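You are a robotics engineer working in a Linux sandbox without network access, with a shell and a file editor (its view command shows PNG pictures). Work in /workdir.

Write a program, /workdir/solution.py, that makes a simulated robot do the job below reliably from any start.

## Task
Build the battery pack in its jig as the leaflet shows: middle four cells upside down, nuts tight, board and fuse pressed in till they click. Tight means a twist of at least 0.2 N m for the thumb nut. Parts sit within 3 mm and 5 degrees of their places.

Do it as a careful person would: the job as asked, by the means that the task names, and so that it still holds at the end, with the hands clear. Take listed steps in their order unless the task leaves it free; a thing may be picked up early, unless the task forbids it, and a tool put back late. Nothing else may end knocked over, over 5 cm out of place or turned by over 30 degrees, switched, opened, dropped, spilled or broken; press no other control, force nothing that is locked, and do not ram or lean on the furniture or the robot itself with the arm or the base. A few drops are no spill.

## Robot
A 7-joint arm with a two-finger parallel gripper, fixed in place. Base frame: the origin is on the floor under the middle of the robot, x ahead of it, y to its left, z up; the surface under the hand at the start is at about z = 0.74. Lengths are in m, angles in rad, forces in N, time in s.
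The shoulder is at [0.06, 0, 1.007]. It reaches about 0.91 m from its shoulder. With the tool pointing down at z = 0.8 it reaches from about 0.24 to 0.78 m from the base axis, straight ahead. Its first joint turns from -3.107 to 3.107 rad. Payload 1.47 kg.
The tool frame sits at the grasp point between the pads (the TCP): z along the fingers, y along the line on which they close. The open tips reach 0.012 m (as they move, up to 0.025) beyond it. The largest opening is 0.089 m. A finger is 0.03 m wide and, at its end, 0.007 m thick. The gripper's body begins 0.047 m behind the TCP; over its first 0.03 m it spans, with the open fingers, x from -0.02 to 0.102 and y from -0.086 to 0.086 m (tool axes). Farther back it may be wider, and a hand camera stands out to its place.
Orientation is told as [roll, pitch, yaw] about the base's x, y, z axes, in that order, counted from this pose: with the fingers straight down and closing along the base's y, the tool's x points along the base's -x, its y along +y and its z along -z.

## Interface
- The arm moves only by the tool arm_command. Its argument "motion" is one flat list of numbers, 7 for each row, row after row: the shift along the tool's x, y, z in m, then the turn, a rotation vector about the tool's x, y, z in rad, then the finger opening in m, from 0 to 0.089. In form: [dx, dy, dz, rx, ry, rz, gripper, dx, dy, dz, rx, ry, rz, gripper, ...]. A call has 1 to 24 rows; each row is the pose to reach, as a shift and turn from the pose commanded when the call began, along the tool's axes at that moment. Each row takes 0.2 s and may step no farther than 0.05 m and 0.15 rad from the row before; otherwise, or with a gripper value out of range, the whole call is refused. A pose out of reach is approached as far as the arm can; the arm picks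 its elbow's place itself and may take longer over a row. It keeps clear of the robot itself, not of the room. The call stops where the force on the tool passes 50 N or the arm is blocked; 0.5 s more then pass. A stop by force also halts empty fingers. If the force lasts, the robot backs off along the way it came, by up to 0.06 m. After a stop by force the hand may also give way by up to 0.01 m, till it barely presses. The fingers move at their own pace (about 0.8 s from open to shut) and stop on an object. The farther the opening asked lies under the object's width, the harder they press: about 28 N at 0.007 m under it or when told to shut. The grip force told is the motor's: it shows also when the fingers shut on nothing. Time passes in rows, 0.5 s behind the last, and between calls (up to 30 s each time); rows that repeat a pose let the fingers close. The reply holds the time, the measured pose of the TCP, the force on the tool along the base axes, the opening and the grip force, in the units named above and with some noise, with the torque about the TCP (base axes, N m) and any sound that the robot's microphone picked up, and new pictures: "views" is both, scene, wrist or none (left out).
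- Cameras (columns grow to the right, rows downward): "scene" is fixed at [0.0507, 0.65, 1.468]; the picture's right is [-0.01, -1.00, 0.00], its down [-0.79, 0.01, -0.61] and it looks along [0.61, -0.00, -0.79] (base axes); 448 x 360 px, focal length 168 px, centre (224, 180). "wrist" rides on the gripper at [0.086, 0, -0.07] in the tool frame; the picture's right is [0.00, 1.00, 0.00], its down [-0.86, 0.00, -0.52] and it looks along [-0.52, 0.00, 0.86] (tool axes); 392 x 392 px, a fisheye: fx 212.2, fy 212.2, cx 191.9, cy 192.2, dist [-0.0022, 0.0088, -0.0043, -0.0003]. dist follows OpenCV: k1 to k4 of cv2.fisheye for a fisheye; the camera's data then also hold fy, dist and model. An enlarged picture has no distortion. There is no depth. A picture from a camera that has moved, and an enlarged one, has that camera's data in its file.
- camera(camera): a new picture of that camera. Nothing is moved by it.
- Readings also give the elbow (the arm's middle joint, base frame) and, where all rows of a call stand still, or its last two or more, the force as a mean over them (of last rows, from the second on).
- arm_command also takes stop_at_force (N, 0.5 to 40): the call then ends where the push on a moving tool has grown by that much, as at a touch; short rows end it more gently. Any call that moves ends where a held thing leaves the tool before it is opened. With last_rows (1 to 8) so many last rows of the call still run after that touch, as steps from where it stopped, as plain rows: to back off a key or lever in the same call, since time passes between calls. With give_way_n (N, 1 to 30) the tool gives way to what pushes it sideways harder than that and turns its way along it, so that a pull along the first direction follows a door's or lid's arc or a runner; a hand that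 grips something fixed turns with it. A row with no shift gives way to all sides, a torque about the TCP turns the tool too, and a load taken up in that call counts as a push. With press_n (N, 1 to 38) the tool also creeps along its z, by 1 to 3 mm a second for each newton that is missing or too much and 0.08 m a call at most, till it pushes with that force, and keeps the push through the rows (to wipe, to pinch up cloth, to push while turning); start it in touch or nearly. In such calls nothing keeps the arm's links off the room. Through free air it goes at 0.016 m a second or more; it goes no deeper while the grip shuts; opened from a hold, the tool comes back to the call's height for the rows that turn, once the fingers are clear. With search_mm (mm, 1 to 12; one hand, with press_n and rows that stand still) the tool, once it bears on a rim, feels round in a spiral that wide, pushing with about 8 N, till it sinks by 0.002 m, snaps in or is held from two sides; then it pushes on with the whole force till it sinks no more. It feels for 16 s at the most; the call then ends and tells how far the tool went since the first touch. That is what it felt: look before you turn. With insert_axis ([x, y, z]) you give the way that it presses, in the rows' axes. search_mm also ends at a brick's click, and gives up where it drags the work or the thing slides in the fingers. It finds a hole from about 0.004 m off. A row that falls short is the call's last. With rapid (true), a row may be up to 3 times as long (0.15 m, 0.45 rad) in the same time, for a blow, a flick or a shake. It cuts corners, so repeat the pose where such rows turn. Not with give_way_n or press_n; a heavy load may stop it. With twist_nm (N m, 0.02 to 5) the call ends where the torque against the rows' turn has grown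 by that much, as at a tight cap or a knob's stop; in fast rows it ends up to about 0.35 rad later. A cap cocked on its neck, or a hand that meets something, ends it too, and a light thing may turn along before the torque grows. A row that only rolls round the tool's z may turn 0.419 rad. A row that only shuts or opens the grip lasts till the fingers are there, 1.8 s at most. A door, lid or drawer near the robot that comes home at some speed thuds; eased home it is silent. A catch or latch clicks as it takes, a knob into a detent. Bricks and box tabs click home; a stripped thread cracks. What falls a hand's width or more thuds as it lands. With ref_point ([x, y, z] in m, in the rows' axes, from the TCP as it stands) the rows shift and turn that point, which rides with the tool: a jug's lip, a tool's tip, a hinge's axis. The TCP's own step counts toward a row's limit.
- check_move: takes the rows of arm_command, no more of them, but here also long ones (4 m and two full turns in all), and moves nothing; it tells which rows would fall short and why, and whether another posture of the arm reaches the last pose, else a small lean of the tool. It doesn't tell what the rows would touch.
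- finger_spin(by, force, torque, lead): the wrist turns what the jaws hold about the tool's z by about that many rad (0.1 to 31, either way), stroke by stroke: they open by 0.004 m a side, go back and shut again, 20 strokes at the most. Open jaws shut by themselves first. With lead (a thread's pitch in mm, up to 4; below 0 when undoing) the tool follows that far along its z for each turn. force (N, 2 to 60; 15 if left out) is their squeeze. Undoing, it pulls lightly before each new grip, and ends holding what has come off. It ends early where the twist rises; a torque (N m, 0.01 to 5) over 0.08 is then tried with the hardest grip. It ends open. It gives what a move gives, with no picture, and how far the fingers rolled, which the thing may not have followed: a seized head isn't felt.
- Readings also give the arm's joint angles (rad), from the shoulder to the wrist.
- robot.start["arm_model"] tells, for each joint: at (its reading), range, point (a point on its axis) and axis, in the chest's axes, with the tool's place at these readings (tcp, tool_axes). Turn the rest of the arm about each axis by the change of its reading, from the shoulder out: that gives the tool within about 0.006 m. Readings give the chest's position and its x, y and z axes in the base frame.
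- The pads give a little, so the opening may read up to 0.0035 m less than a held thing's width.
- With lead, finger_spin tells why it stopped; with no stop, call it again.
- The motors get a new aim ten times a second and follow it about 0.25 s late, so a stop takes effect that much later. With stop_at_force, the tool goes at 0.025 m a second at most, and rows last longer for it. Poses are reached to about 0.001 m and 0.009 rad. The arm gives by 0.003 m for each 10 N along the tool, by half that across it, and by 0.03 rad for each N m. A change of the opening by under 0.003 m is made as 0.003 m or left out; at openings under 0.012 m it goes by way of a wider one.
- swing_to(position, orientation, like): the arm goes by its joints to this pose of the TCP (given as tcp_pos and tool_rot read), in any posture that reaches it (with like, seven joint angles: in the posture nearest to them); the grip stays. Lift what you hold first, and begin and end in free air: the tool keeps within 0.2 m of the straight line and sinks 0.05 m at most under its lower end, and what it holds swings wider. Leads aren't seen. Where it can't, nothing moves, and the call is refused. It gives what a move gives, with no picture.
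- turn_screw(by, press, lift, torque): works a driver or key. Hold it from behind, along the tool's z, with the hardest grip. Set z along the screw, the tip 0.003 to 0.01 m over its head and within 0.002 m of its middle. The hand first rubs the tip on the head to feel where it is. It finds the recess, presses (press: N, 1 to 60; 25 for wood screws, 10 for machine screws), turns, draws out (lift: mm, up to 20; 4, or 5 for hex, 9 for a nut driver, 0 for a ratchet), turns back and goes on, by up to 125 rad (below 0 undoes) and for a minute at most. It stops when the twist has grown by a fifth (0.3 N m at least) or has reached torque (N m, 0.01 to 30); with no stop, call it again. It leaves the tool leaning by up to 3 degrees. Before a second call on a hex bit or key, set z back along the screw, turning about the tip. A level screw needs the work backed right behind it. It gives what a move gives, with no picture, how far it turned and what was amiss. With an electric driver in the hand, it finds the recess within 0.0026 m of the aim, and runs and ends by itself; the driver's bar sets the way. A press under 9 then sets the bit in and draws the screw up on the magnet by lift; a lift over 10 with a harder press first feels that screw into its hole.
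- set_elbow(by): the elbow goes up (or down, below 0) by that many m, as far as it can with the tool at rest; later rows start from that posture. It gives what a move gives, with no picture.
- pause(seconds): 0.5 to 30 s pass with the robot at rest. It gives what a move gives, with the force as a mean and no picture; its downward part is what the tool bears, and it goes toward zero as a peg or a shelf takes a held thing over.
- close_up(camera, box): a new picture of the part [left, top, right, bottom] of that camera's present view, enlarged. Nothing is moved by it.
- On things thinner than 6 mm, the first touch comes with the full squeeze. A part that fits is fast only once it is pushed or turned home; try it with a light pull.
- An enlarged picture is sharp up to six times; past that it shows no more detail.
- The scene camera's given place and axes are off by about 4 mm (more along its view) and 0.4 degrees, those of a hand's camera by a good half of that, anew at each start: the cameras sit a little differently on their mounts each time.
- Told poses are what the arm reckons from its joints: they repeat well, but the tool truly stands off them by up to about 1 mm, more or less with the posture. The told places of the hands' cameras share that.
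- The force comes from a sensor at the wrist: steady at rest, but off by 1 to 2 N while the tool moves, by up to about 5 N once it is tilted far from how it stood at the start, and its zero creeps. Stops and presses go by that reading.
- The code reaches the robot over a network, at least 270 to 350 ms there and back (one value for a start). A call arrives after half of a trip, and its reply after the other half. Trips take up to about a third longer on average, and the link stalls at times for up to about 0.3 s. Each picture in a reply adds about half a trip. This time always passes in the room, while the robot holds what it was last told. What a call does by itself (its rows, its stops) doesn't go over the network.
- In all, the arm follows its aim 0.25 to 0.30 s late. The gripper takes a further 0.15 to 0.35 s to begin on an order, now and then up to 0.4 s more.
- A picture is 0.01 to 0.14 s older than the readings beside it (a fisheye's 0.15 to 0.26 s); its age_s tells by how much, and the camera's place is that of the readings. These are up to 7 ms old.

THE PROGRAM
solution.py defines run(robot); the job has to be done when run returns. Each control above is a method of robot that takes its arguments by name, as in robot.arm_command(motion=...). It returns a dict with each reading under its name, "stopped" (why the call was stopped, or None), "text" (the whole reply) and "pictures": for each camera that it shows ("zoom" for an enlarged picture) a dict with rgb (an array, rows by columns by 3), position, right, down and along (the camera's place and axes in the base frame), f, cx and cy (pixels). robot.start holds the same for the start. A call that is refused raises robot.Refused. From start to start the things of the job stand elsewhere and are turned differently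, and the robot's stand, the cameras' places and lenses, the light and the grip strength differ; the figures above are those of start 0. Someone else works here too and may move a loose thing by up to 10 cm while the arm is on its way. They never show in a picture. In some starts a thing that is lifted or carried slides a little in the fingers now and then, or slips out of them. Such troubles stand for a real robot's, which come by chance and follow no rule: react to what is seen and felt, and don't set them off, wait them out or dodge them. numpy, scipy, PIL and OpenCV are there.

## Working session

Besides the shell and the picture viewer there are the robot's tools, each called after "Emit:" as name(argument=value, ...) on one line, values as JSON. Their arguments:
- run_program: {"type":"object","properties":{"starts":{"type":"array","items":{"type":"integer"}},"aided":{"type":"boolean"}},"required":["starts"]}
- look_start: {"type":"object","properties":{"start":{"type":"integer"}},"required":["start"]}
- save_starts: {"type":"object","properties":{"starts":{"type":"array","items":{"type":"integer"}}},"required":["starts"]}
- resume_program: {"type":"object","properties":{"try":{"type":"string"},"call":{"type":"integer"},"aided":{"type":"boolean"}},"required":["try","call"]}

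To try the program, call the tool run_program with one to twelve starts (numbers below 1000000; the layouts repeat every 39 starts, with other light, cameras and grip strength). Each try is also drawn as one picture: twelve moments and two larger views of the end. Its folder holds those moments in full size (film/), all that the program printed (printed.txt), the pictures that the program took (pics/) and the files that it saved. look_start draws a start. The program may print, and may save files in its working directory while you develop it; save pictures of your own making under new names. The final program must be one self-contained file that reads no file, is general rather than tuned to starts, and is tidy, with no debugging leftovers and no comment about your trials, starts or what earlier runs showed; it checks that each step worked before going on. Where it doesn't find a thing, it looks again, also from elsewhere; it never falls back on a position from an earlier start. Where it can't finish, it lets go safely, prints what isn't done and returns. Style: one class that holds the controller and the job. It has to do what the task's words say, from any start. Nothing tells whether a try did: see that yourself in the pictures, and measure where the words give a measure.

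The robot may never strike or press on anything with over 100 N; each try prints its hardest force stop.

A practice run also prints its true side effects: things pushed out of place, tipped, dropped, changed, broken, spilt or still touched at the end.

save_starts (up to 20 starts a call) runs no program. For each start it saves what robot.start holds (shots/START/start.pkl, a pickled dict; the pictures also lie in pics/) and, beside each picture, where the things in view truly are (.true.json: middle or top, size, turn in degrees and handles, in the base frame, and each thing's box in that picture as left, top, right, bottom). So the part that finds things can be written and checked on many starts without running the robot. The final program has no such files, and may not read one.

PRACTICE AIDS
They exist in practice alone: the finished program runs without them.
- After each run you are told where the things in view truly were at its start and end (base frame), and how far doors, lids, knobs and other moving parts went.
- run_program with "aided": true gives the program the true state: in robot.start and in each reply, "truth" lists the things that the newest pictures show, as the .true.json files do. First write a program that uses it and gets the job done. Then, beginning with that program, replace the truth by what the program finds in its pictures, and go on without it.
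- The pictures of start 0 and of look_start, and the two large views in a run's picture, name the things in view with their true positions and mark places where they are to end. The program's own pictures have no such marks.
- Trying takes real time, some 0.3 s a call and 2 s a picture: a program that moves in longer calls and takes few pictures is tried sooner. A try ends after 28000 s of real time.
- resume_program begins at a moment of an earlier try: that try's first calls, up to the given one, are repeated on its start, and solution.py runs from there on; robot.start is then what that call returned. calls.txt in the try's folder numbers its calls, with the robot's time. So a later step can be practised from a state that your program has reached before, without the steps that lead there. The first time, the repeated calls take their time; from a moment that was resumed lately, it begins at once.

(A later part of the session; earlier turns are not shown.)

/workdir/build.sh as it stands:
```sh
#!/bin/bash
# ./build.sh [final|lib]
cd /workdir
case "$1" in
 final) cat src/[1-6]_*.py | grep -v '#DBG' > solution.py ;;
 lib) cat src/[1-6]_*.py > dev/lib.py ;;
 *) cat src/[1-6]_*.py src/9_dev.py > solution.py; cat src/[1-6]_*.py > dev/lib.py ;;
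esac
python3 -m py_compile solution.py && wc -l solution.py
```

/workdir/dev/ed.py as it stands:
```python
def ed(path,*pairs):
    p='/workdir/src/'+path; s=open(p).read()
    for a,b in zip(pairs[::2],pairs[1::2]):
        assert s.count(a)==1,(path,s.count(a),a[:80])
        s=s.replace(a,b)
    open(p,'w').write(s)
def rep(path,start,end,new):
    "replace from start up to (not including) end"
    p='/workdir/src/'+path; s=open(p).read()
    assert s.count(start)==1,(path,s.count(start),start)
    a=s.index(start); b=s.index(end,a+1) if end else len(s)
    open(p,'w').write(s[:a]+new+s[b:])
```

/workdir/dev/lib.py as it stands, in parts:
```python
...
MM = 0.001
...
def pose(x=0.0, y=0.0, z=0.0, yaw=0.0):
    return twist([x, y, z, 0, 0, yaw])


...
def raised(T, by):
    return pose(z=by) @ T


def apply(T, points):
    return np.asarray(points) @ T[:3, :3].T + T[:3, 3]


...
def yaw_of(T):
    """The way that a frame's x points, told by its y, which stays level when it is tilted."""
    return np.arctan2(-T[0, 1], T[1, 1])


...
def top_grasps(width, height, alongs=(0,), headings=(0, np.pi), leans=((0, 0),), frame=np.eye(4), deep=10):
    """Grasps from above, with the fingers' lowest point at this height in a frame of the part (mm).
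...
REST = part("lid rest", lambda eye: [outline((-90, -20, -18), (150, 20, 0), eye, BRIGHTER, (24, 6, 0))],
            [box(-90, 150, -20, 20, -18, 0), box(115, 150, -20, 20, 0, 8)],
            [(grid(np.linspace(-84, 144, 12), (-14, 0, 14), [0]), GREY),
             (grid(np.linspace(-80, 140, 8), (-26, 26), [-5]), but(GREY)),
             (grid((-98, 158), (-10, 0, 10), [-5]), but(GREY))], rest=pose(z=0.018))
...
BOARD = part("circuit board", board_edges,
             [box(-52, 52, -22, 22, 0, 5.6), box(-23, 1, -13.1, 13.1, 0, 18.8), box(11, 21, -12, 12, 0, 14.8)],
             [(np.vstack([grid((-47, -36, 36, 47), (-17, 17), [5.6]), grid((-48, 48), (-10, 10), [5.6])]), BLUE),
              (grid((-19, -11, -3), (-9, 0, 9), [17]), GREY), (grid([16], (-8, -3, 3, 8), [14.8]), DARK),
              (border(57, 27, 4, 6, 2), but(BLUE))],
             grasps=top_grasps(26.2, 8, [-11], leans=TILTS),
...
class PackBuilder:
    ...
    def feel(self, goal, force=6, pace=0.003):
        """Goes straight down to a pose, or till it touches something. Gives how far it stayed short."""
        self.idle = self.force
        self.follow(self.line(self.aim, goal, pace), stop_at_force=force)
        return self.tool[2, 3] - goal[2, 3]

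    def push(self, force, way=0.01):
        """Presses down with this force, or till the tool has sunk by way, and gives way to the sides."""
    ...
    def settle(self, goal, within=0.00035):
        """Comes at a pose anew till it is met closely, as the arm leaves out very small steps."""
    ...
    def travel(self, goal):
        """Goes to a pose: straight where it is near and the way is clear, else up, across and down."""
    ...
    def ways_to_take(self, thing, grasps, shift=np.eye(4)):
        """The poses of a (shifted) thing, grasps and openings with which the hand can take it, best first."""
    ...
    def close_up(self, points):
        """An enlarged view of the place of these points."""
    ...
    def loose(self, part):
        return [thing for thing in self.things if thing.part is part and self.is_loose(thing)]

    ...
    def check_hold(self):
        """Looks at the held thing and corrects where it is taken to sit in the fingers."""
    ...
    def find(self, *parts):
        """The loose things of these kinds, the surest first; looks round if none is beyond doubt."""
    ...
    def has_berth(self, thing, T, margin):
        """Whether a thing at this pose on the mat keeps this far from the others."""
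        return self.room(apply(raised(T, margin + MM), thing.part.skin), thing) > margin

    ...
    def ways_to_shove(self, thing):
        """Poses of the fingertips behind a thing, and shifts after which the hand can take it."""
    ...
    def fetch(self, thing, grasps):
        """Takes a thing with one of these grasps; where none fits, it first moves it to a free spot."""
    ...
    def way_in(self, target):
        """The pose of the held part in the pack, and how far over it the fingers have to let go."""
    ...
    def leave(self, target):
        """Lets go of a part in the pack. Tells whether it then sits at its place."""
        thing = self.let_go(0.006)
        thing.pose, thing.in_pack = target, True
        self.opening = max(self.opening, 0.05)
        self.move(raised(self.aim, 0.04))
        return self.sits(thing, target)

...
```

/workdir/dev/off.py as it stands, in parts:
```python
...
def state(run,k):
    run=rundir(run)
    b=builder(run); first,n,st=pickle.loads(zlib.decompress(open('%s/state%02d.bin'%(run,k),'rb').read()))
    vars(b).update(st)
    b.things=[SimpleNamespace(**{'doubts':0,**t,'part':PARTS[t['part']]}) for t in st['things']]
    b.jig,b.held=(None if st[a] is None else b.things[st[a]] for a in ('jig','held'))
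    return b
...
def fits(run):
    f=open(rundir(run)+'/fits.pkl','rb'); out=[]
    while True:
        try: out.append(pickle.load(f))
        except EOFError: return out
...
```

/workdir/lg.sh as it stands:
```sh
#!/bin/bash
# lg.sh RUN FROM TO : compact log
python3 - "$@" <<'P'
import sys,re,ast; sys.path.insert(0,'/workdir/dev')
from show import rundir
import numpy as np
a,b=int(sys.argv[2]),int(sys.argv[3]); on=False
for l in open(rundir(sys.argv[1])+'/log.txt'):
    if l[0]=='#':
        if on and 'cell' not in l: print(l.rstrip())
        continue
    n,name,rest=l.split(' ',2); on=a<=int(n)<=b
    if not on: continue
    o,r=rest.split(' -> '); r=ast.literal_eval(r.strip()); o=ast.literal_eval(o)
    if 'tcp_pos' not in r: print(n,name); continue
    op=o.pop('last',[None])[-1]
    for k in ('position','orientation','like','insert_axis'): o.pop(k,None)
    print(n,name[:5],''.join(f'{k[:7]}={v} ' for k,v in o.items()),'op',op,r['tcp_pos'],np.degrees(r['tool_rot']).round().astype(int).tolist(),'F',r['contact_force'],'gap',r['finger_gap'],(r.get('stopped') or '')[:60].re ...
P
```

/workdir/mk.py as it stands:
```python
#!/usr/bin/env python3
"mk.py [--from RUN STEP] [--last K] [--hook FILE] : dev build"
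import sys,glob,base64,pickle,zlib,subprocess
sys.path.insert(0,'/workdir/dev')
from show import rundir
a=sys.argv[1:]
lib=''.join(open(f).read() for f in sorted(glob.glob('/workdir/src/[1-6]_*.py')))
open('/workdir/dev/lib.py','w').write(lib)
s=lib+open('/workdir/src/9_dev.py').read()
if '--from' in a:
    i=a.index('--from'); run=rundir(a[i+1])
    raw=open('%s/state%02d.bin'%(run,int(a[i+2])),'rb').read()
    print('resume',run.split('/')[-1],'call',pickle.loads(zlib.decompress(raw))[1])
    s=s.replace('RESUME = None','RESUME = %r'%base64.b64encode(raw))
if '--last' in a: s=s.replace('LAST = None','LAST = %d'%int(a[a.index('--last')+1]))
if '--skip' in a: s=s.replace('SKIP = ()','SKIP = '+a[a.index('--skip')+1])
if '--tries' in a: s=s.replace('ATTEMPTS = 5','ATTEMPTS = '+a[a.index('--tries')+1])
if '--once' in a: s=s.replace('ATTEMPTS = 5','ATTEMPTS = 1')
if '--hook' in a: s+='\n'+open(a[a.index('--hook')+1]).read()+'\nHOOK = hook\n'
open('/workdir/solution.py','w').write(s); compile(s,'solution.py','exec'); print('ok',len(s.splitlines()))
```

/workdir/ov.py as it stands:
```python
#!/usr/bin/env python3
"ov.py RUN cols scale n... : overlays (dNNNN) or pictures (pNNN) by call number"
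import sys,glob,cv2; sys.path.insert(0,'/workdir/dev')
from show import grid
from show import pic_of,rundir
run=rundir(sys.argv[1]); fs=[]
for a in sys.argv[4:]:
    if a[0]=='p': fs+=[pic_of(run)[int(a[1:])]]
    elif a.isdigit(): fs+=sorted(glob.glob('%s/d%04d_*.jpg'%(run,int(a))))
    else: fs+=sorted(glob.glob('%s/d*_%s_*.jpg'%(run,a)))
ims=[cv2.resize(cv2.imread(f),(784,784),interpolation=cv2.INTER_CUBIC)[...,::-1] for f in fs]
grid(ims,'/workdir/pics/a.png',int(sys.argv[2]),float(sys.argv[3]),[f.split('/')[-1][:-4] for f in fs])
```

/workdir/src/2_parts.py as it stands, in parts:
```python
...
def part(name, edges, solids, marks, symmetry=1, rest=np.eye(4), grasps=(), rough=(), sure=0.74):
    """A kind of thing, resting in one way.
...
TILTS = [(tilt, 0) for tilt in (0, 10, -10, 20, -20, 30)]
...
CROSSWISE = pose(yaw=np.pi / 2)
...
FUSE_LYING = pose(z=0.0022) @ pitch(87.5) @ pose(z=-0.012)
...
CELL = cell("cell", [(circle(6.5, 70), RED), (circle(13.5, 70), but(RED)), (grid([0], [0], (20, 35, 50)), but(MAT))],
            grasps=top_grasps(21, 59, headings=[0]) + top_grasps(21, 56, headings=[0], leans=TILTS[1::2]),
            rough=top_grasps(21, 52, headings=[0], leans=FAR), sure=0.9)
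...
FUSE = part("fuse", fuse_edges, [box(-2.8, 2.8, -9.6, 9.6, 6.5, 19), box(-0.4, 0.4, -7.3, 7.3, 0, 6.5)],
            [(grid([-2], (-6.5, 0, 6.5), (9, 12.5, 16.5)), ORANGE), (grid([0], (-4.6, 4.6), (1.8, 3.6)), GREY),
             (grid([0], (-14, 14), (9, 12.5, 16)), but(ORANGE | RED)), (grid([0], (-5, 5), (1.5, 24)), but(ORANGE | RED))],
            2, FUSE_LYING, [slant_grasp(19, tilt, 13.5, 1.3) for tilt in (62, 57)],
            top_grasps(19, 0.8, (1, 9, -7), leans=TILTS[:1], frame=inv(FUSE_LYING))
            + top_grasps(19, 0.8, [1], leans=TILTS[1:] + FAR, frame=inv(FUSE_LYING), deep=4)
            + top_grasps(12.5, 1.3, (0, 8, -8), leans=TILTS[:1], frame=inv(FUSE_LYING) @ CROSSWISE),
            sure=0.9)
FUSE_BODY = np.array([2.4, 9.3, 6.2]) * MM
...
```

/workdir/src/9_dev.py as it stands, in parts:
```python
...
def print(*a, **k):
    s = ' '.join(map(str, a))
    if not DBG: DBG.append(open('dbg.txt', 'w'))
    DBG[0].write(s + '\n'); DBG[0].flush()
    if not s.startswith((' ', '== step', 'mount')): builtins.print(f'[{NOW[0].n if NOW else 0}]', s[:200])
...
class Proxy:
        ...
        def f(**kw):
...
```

View /workdir/pics/a.png

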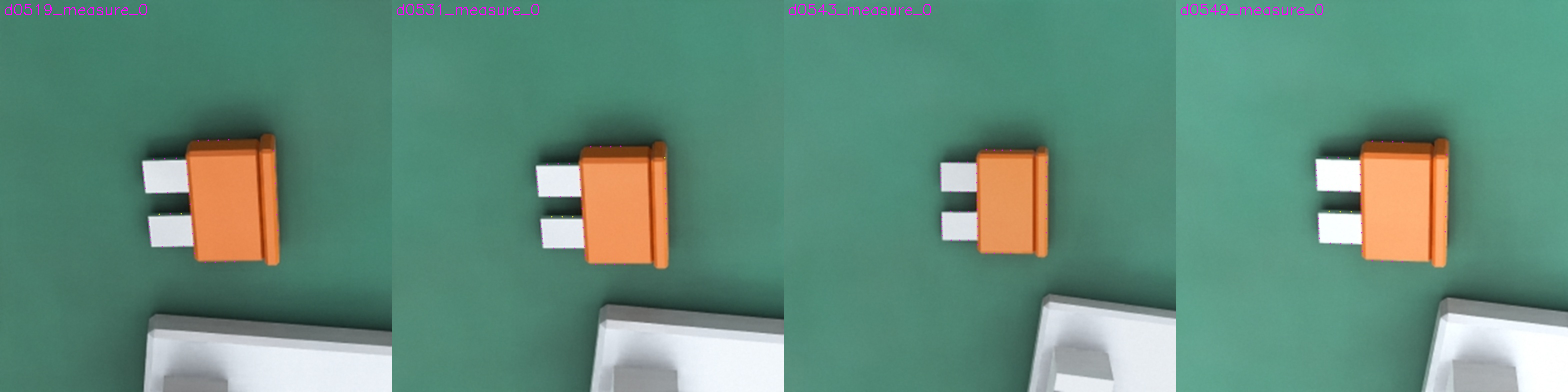

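```bash
cd /workdir; cat > dev/e.py <<'E'
from ed import *
ed('2_parts.py','''frame=inv(FUSE_LYING), deep=4)
            + top_grasps(12.5, 1.3, (0, 8, -8), leans=TILTS[:1], frame=inv(FUSE_LYING) @ CROSSWISE),
            sure=0.9)''','''frame=inv(FUSE_LYING), deep=4), sure=0.9)''')
E
cd dev; python3 e.py; cd ..; ./build.sh lib; ./lg.sh 15.3 36 66 | cut -c1-130 | grep -v 'camera\|close'; head -8 runs/016_start0/fits.txt | cut -c1-170; grep '^31 ' runs/016_start0/log.txt; cat > dev/t15.py <<'E'
from off import *
for run,k in (('16.7',21),('15.3',1),('16.15',21)):
    b=state(run,k); f=b.loose(FUSE)[0]; f.part=FUSE
    if run=='16.7': f.pose=[e for e in fits(run) if e['part']=='fuse'][0]['T']
    t=time.time(); print(run,'take',any(b.ways_to_take(f,FUSE.grasps)),any(b.ways_to_take(f,FUSE.rough)),time.time()-t)
    t=time.time(); w=next(b.ways_to_shove(f),None); print(None if w is None else (w[0][:3,3]-f.pose[:3,3],np.degrees(np.arccos(-w[0][2,2])),w[1][:3,3]),time.time()-t)
    print([ (t.part.name,t.pose[:3,3].round(3),round(np.degrees(yaw_of(t.pose)))) for t in b.things if not t.in_pack and t.part is not CELL])
E
cd dev; python3 t15.py; cd ..; ./ov.py 16.0 3 0.6 29 p35 38
```

```text
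1879 solution.py
36 arm_c rows=1  op 0.089 [0.6178, 0.1685, 0.8907] [0, 15, -97] F [0.2, 0.3, 0.3] gap 0.0888  
37 swing  op None [0.853, 0.1131, 0.8949] [0, 60, -120] F [0.3, 0.5, 0.2] gap 0.0888  
38 arm_c rows=3  op 0.089 [0.8529, 0.1125, 0.8263] [0, 60, -120] F [0.2, 0.7, 0.5] gap 0.0888  
41 arm_c rows=3  op 0.089 [0.8524, 0.1117, 0.8938] [0, 59, -120] F [0.5, 0.5, 0.0] gap 0.0888  
42 swing  op None [0.8279, 0.1116, 0.8925] [0, 30, -150] F [0.2, 0.1, 0.0] gap 0.0888  
43 arm_c rows=2  op 0.089 [0.8278, 0.1113, 0.8585] [0, 30, -150] F [0.2, 0.4, 0.2] gap 0.0888  
46 arm_c rows=1  op 0.012 [0.8279, 0.1114, 0.8587] [0, 30, -150] F [0.1, 0.3, 0.2] gap 0.0115  
47 arm_c rows=2  op 0.012 [0.8273, 0.1121, 0.9046] [0, 30, -150] F [-0.1, 0.6, 0.1] gap 0.0115  
48 swing  op None [0.8764, 0.1323, 0.9041] [0, 30, -171] F [0.1, 0.1, -0.1] gap 0.0115  
49 arm_c rows=4  op 0.012 [0.8768, 0.1329, 0.7945] [0, 30, -171] F [0.0, 0.2, 0.1] gap 0.0115  
50 arm_c stop_at=3 rows=15  op 0.012 [0.8766, 0.1325, 0.7698] [0, 30, -171] F [-0.2, 0.1, 0.5] gap 0.0115 STOP 15: changed by as m
51 arm_c rows=2  op 0.012 [0.8767, 0.1323, 0.7716] [0, 30, -171] F [0.0, 0.2, 0.0] gap 0.0115  
52 arm_c stop_at=8 rows=8  op 0.012 [0.8467, 0.1276, 0.7721] [0, 30, -171] F [0.2, 0.1, 0.1] gap 0.0115  
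53 arm_c rows=3  op 0.012 [0.8317, 0.1248, 0.7969] [0, 30, -171] F [0.1, 0.2, -0.1] gap 0.0115  
54 arm_c rows=3  op 0.05 [0.7979, 0.1187, 0.8572] [0, 30, -171] F [0.2, 0.1, 0.0] gap 0.0496  
57 arm_c rows=2  op 0.05 [0.7978, 0.1186, 0.9014] [0, 30, -171] F [0.2, 0.1, -0.3] gap 0.0496  
58 swing  op None [0.8272, 0.1257, 0.9025] [0, 30, -121] F [0.3, 0.2, 0.3] gap 0.0496  
59 arm_c rows=3  op 0.05 [0.8372, 0.1266, 0.8293] [0, 30, -121] F [0.3, 0.3, 0.0] gap 0.0496  
62 arm_c rows=5  op 0.032 [0.8366, 0.1264, 0.801] [0, 30, -121] F [0.2, 0.3, 0.4] gap 0.0314  
63 arm_c stop_at=6 rows=11  op 0.032 [0.8368, 0.1263, 0.7702] [0, 30, -121] F [0.2, -0.1, 0.3] gap 0.0314  
64 arm_c rows=1  op 0.011 [0.8368, 0.1262, 0.7705] [0, 30, -121] F [0.1, 0.0, 0.6] gap 0.0192  
65 arm_c rows=4  op 0.011 [0.8363, 0.1262, 0.7958] [0, 30, -121] F [0.2, 0.3, 0.2] gap 0.0192  
66 arm_c rows=4  op 0.011 [0.8263, 0.1245, 0.906] [0, 30, -121] F [0.3, 0.0, 0.0] gap 0.0192  
  [16] jig jig share 0.89 change [ 1.3 -1.1 -0. ] [0.  0.  0.3] at [0.3956 0.3824 0.7905]
  [29] measure cell share 0.81 change [-0.1 -0.1  0. ] [-0. -0. -0.] at [0.195  0.5227 0.779 ] | vs round cell [-1.   0.7  0. ] tilt 0
  [38] measure cell share 0.84 change [0.  0.1 0. ] [-0. -0. -0.] at [0.195  0.5228 0.779 ] | vs round cell [-1.   0.8  0. ] tilt 0
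  [46] hold cell share 0.74 change [ 0.1 -0.2  0. ] [ 0.1  0.1 -0. ] at [0.3598 0.435  0.8664] | vs round cell [-0.2  0.  -0.6] tilt 1
  [52] sits cell share 0.78 change [-0.9  0.4  0.1] [-0.  -0.1 -0. ] at [0.3593 0.4358 0.7891] | vs round cell [-0.7  0.8  0.1] tilt 0
  [56] measure cell share 0.81 change [0.1 0.5 0. ] [-0. -0. -0.] at [0.2197 0.5568 0.779 ] | vs round cell [-0.3  0.8  0. ] tilt 0
  [64] hold cell share 0.77 change [ 0.1  0.1 -0.1] [-0.1  0.  -0. ] at [0.3414 0.4186 0.8665] | vs round cell [-0.6  0.6 -0.5] tilt 1
  [71] sits cell share 0.82 change [0.  0.1 0.1] [-0. -0. -0.] at [0.3426 0.4178 0.7891] | vs round cell [-0.4  0.8  0.1] tilt 0
31 arm_command {'stop_at_force': 6, 'rows': 11, 'last': [-0.0, -0.0, 0.03, -0.0, -0.0, 0.0, 0.034]} -> {'t': 60.3, 'tcp_pos': [0.1943, 0.5235, 0.83], 'tool_rot': [0.0, 0.002, -2.093], 'contact_force': [-0.1, -0.6, 3.0], 'finger_gap': 0.0335, 'gripper_force': 0.0, 'joint angles': [1.29, 0.4, 0.031, 1.932, -0.017, 0.808, 0.283]}
16.7 take False False 0.17204022407531738
(array([ 0.015, -0.009,  0.025]), np.float64(10.000000000000012), array([-0.028,  0.011, -0.   ])) 0.4354705810546875
[('leaflet', array([0.49 , 0.544, 0.74 ]), -33), ('tray', array([0.133, 0.562, 0.74 ]), 129), ('lid rest', array([0.52 , 0.209, 0.758]), -40), ('fuse', array([0.611, 0.082, 0.742]), 149)]
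15.3 take True True 0.04555559158325195
(array([ 0.009, -0.006,  0.026]), np.float64(44.999999999999986), array([-0.03 , -0.005, -0.   ])) 0.16181087493896484
[('tray', array([0.226, 0.579, 0.74 ]), 117), ('leaflet', array([0.65 , 0.439, 0.74 ]), -44), ('upper cell holder', array([0.578, 0.045, 0.74 ]), -58), ('clamp lid', array([0.618, 0.172, 0.758]), -53), ('lid rest', array([0.618, 0.172, 0.758]), -53), ('circuit board', array([0.74 , 0.213, 0.74 ]), 116), ('short copper strip', array([0.638, 0.286, 0.74 ]), 72), ('fuse', array([0.866, 0.136, 0.742]), -120), ('lying cell', array([0.372, 0.51 , 0.75 ]), 130), ('long copper strip', array([0.317, 0.363, 0.74 ]), 128), ('thumb nut', array([0.269, 0.31 , 0.74 ]), 0), ('thumb nut', array([0.18 , 0.424, 0.74 ]), 0)]
16.15 take False True 0.03781270980834961
(array([0.016, 0.006, 0.025]), np.float64(10.000000000000012), array([-0.028, -0.011, -0.   ])) 0.309326171875
[('leaflet', array([0.546, 0.519, 0.74 ]), -59), ('tray', array([0.216, 0.583, 0.74 ]), 107), ('lid rest', array([0.709, 0.068, 0.758]), 138), ('fuse', array([0.647, 0.241, 0.742]), -154)]
```

View /workdir/pics/a.png

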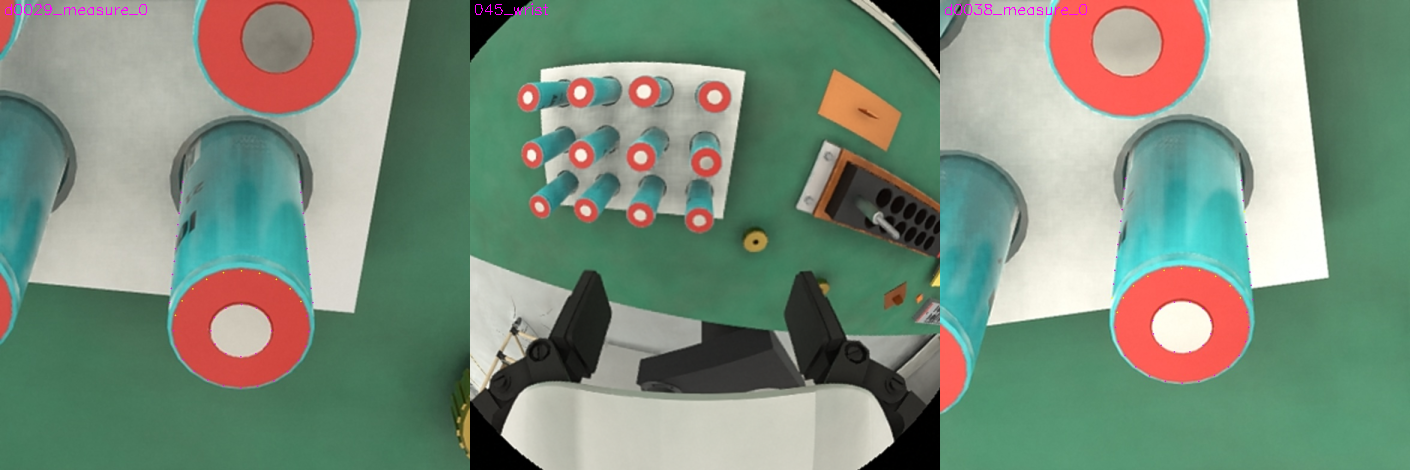

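```bash
cd /workdir; ./lg.sh 16.7 538 544 | cut -c1-130; cat > dev/t15.py <<'E'
from off import *
b=state('16.7',21); f=b.loose(FUSE)[0]; f.part=FUSE
for e in fits('16.7'):
    if e['part']!='fuse': continue
    f.pose=e['T']
    t=time.time(); print(e['n'],f.pose[:3,3],'take',any(b.ways_to_take(f,FUSE.grasps)),any(b.ways_to_take(f,FUSE.rough)),end=' ')
    w=next(b.ways_to_shove(f),None); print(None if w is None else (w[0][:3,3]-f.pose[:3,3],round(np.degrees(np.arccos(-w[0][2,2]))),w[1][:3,3]),round(time.time()-t,1))
rest=b.loose(REST)[0]; rng=np.random.default_rng(0); n=0
for k in range(40):
    f.pose=pose(*apply(rest.pose,[rng.uniform(-0.09,0.15),rng.choice([-1,1])*rng.uniform(0.03,0.04),-0.018]),rng.uniform(0,7))@FUSE.rest
    if not b.has_berth(f,f.pose,0.0003): continue
    t=time.time(); take=any(b.ways_to_take(f,FUSE.rough)); w=True if take else next(b.ways_to_shove(f),None)
    print((apply(inv(rest.pose),f.pose[:3,3])*1000).round()[:2],'take' if take else 'NONE' if w is None else 'shove %.2f'%norm(w[1][:3,3]),round(time.time()-t,1),end=' | ')
E
cd dev; python3 t15.py; cd ..; cat > dev/h4.py <<'E'
def hook(b):
    f = b.find(FUSE)[0]; b.fetch(f, FUSE.grasps)
    seat = b.seat(16, 0, 91.6, BOARD)
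    target, drop = b.way_in(seat)
    for x, y, top in ((3.5, 0, 22), (-1.4, 0, 14), (1.4, 0, 14), (0, 0, 45)):
        b.travel(raised(target @ b.grasp.tool, 0.0145)); b.check_hold()
        goal = pose(*b.jig.pose[:3, :3] @ [x * MM, y * MM, 0]) @ target @ b.grasp.tool
        b.settle(raised(goal, 0.0145))
        b.feel(raised(b.aim, -0.0145), 4, 0.0015)
        for force in (4, 8, 14, 22, 30, 38, 45):
            if force > top: break
            b.push(force)
            print('P', x, y, force, ((b.tool - goal)[:3, 3] @ b.jig.pose[:3, :3] * 1000).round(1), (b.force - b.idle) @ b.jig.pose[:3, :3], b.clicked, b.robot.n)
            if force == 4: b.clicked = False
            if force == 8: b.close_up(apply(seat, FUSE.corners))
        b.push(0)
        print('  rest', ((b.tool - goal)[:3, 3] @ b.jig.pose[:3, :3] * 1000).round(1))
        if b.clicked: break
    print('sits', b.leave(target))
E
./mk.py --from 16.0 21 --hook dev/h4.py
```

```text
538 arm_c rows=3  op 0.0255 [0.6069, 0.0766, 0.9001] [0, 0, 59] F [-0.7, 1.0, -0.2] gap 0.0259  
539 arm_c rows=1  op 0.089 [0.6071, 0.0767, 0.9001] [0, 0, 59] F [-0.5, 1.0, -0.2] gap 0.0888  
540 camera
541 arm_c rows=3  op 0.089 [0.623, 0.0794, 0.8625] [0, 15, 59] F [-1.1, 1.7, -0.7] gap 0.0888  
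542 camera
543 close_up
544 arm_c rows=1  op 0.089 [0.6225, 0.0795, 0.8896] [0, 15, 59] F [-0.5, 1.4, -1.2] gap 0.0888  
519 [0.611 0.082 0.742] take False False (array([ 0.015, -0.009,  0.025]), 10, array([-0.028,  0.011, -0.   ])) 0.6
531 [0.62  0.078 0.742] take False False (array([ 0.019, -0.003,  0.025]), 10, array([-0.03 ,  0.003, -0.   ])) 0.5
543 [0.629 0.073 0.742] take False False (array([0.02 , 0.011, 0.025]), 10, array([-0.028, -0.012, -0.   ])) 0.3
549 [0.629 0.073 0.742] take False False (array([0.02 , 0.011, 0.025]), 10, array([-0.028, -0.012, -0.   ])) 0.3
561 [0.638 0.068 0.742] take False True (array([0.02 , 0.008, 0.025]), 10, array([-0.03 , -0.004, -0.   ])) 0.2
[102. -27.] take 0.0 | [73. 38.] shove 0.13 2.8 | [-97.  29.] NONE 1.2 | [88. 50.] take 0.0 | [-26. -44.] shove 0.07 1.9 | [-64. -25.] take 0.0 | [-1. 29.] take 0.0 | [86. 40.] shove 0.13 3.1 | [-54.  49.] take 0.0 | [-23. -49.] shove 0.03 0.8 | [  8. -38.] shove 0.13 3.6 | [43. 27.] NONE 2.0 | [-39. -48.] take 0.0 | [100. -39.] NONE 2.8 | [55. 26.] shove 0.03 0.7 | [134. -46.] shove 0.03 0.9 | [55. 24.] NONE 1.6 | [26. 46.] shove 0.07 2.1 | [137.  38.] shove 0.03 0.9 | [17. 36.] shove 0.13 2.4 | [  2. -47.] shove 0.03 1.1 | [-70.  28.] NONE 1.5 | [139.  27.] take 0.0 | [136. -43.] NONE 3.0 | [132. -44.] shove 0.07 2.1 | [112.  33.] shove 0.07 1.5 | [33. 29.] take 0.0 | [ 78. -45.] shove 0.07 2.1 | [ 88. -27.] take 0.0 | [-79.  23.] NONE 1.6 | [ 54. -41.] shove 0.13 3.4 | [ 39. -36.] shove 0.13 2.9 | [ 33. -36.] shove 0.13 2.9 | [ 72. -38.] shove 0.03 0.7 | resume 016_start0 call 546
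ok 1899
```

Emit:
resume_program(try="016_start0", call=546, aided=true)

```text
start 0: the program ran to its end; ended at 1549 s after 134 calls; force stops 0; side effects: none; picture: runs/017_start0/film.png
truly, at the start (base frame, m): round cell middle [0.093, 0.596, 0.779], turned -106.0 degrees; round cell middle [0.127, 0.572, 0.779], turned -59.0 degrees; round cell middle [0.162, 0.547, 0.779], turned -12.0 degrees; round cell middle [0.196, 0.522, 0.779], turned -105.0 degrees; round cell middle [0.118, 0.63, 0.779], turned -58.0 degrees; round cell middle [0.152, 0.606, 0.779], turned -11.0 degrees; round cell middle [0.186, 0.581, 0.779], turned -104.0 degrees; round cell middle [0.22, 0.556, 0.779], turned -57.0 degrees; round cell middle [0.143, 0.664, 0.779], turned -10.0 degrees; round cell middle [0.177, 0.64, 0.779], turned -103.0 degrees; round cell middle [0.211, 0.615, 0.779], turned -56.0 degrees; round cell middle [0.245, 0.59, 0.779], turned -9.0 degrees; upper cell holder middle [0.539, 0.018, 0.747], turned 132.0 degrees; long copper strip middle [0.378, 0.516, 0.75], turned 134.0 degrees; short copper strip middle [0.393, 0.2, 0.75], turned -179.0 degrees; clamp lid middle [0.566, 0.155, 0.76], turned -38.0 degrees
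truly, at the end (base frame, m): upper cell holder middle [0.396, 0.382, 0.819], turned -45.0 degrees; long copper strip middle [0.377, 0.4, 0.834], turned -45.0 degrees; short copper strip middle [0.43, 0.346, 0.834], turned -45.0 degrees; clamp lid middle [0.395, 0.381, 0.829], turned -45.0 degrees; thumb nut middle [0.217, 0.444, 0.747], turned 161.0 degrees; thumb nut middle [0.328, 0.449, 0.839], turned 11.0 degrees; fused circuit board middle [0.404, 0.372, 0.841], turned -45.0 degrees; flat fuse middle [0.416, 0.361, 0.85], turned -46.0 degrees; lower cell holder middle [0.396, 0.381, 0.794], turned -45.0 degrees; leaflet middle [0.583, 0.577, 0.873], turned -49.0 degrees; lid rest middle [0.59, 0.137, 0.749], turned -38.0 degrees; twelve-well cell stand middle [0.169, 0.593, 0.751], turned -36.0 degrees
[582] P 3.5 0 4 [-0.6  0.5  6.4] [-0.5656  0.1418  1.6   ] True 582
[586] P 3.5 0 8 [-0.4  0.8  5.2] [ 0.4235 -0.9903  6.8   ] False 586
[590] P 3.5 0 14 [-0.3  0.9  5. ] [ 0.8466 -2.4049 11.8   ] False 590
[595] P 3.5 0 22 [-0.   0.5  4.2] [ 1.0588 -2.193  21.    ] False 595
[607] P -1.4 0 4 [0.4 0.4 6.7] [-0.0003 -0.4243  2.5   ] False 607
[609] P -1.4 0 8 [0.5 0.3 6.6] [ 0.5654 -0.2833  5.9   ] False 609
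[613] P -1.4 0 14 [0.5 0.5 6.5] [ 1.1297 -2.1223 12.6   ] False 613
[621] P 1.4 0 4 [0.4 0.3 6.7] [ 0.2824 -0.5659  1.6   ] False 621
[625] P 1.4 0 8 [0.7 0.4 5.5] [ 1.2723 -0.5667  6.3   ] False 625
[629] P 1.4 0 14 [0.6 0.9 4.7] [ 1.7661 -2.0521 11.9   ] False 629
[640] P 0 0 4 [0.8 0.2 6.5] [-0.0001 -0.1414  2.    ] False 640
[644] P 0 0 8 [0.8 0.4 5.5] [ 0.919  -0.2129  5.7   ] False 644
[648] P 0 0 14 [0.8 0.5 4.7] [ 1.7667 -1.345  12.1   ] False 648
[652] P 0 0 22 [1.  0.6 3.9] [ 1.1288 -3.1123 19.9   ] False 652
[658] P 0 0 30 [ 1.3  0.6 -1.9] [ 1.1297 -1.981  28.3   ] True 658
[662] P 0 0 38 [ 1.3  0.7 -2.1] [ 1.0592 -1.6274 36.    ] True 662
[667] P 0 0 45 [ 1.3  0.7 -2.5] [ 0.2807 -2.4047 44.    ] True 667
[680] sits True
```

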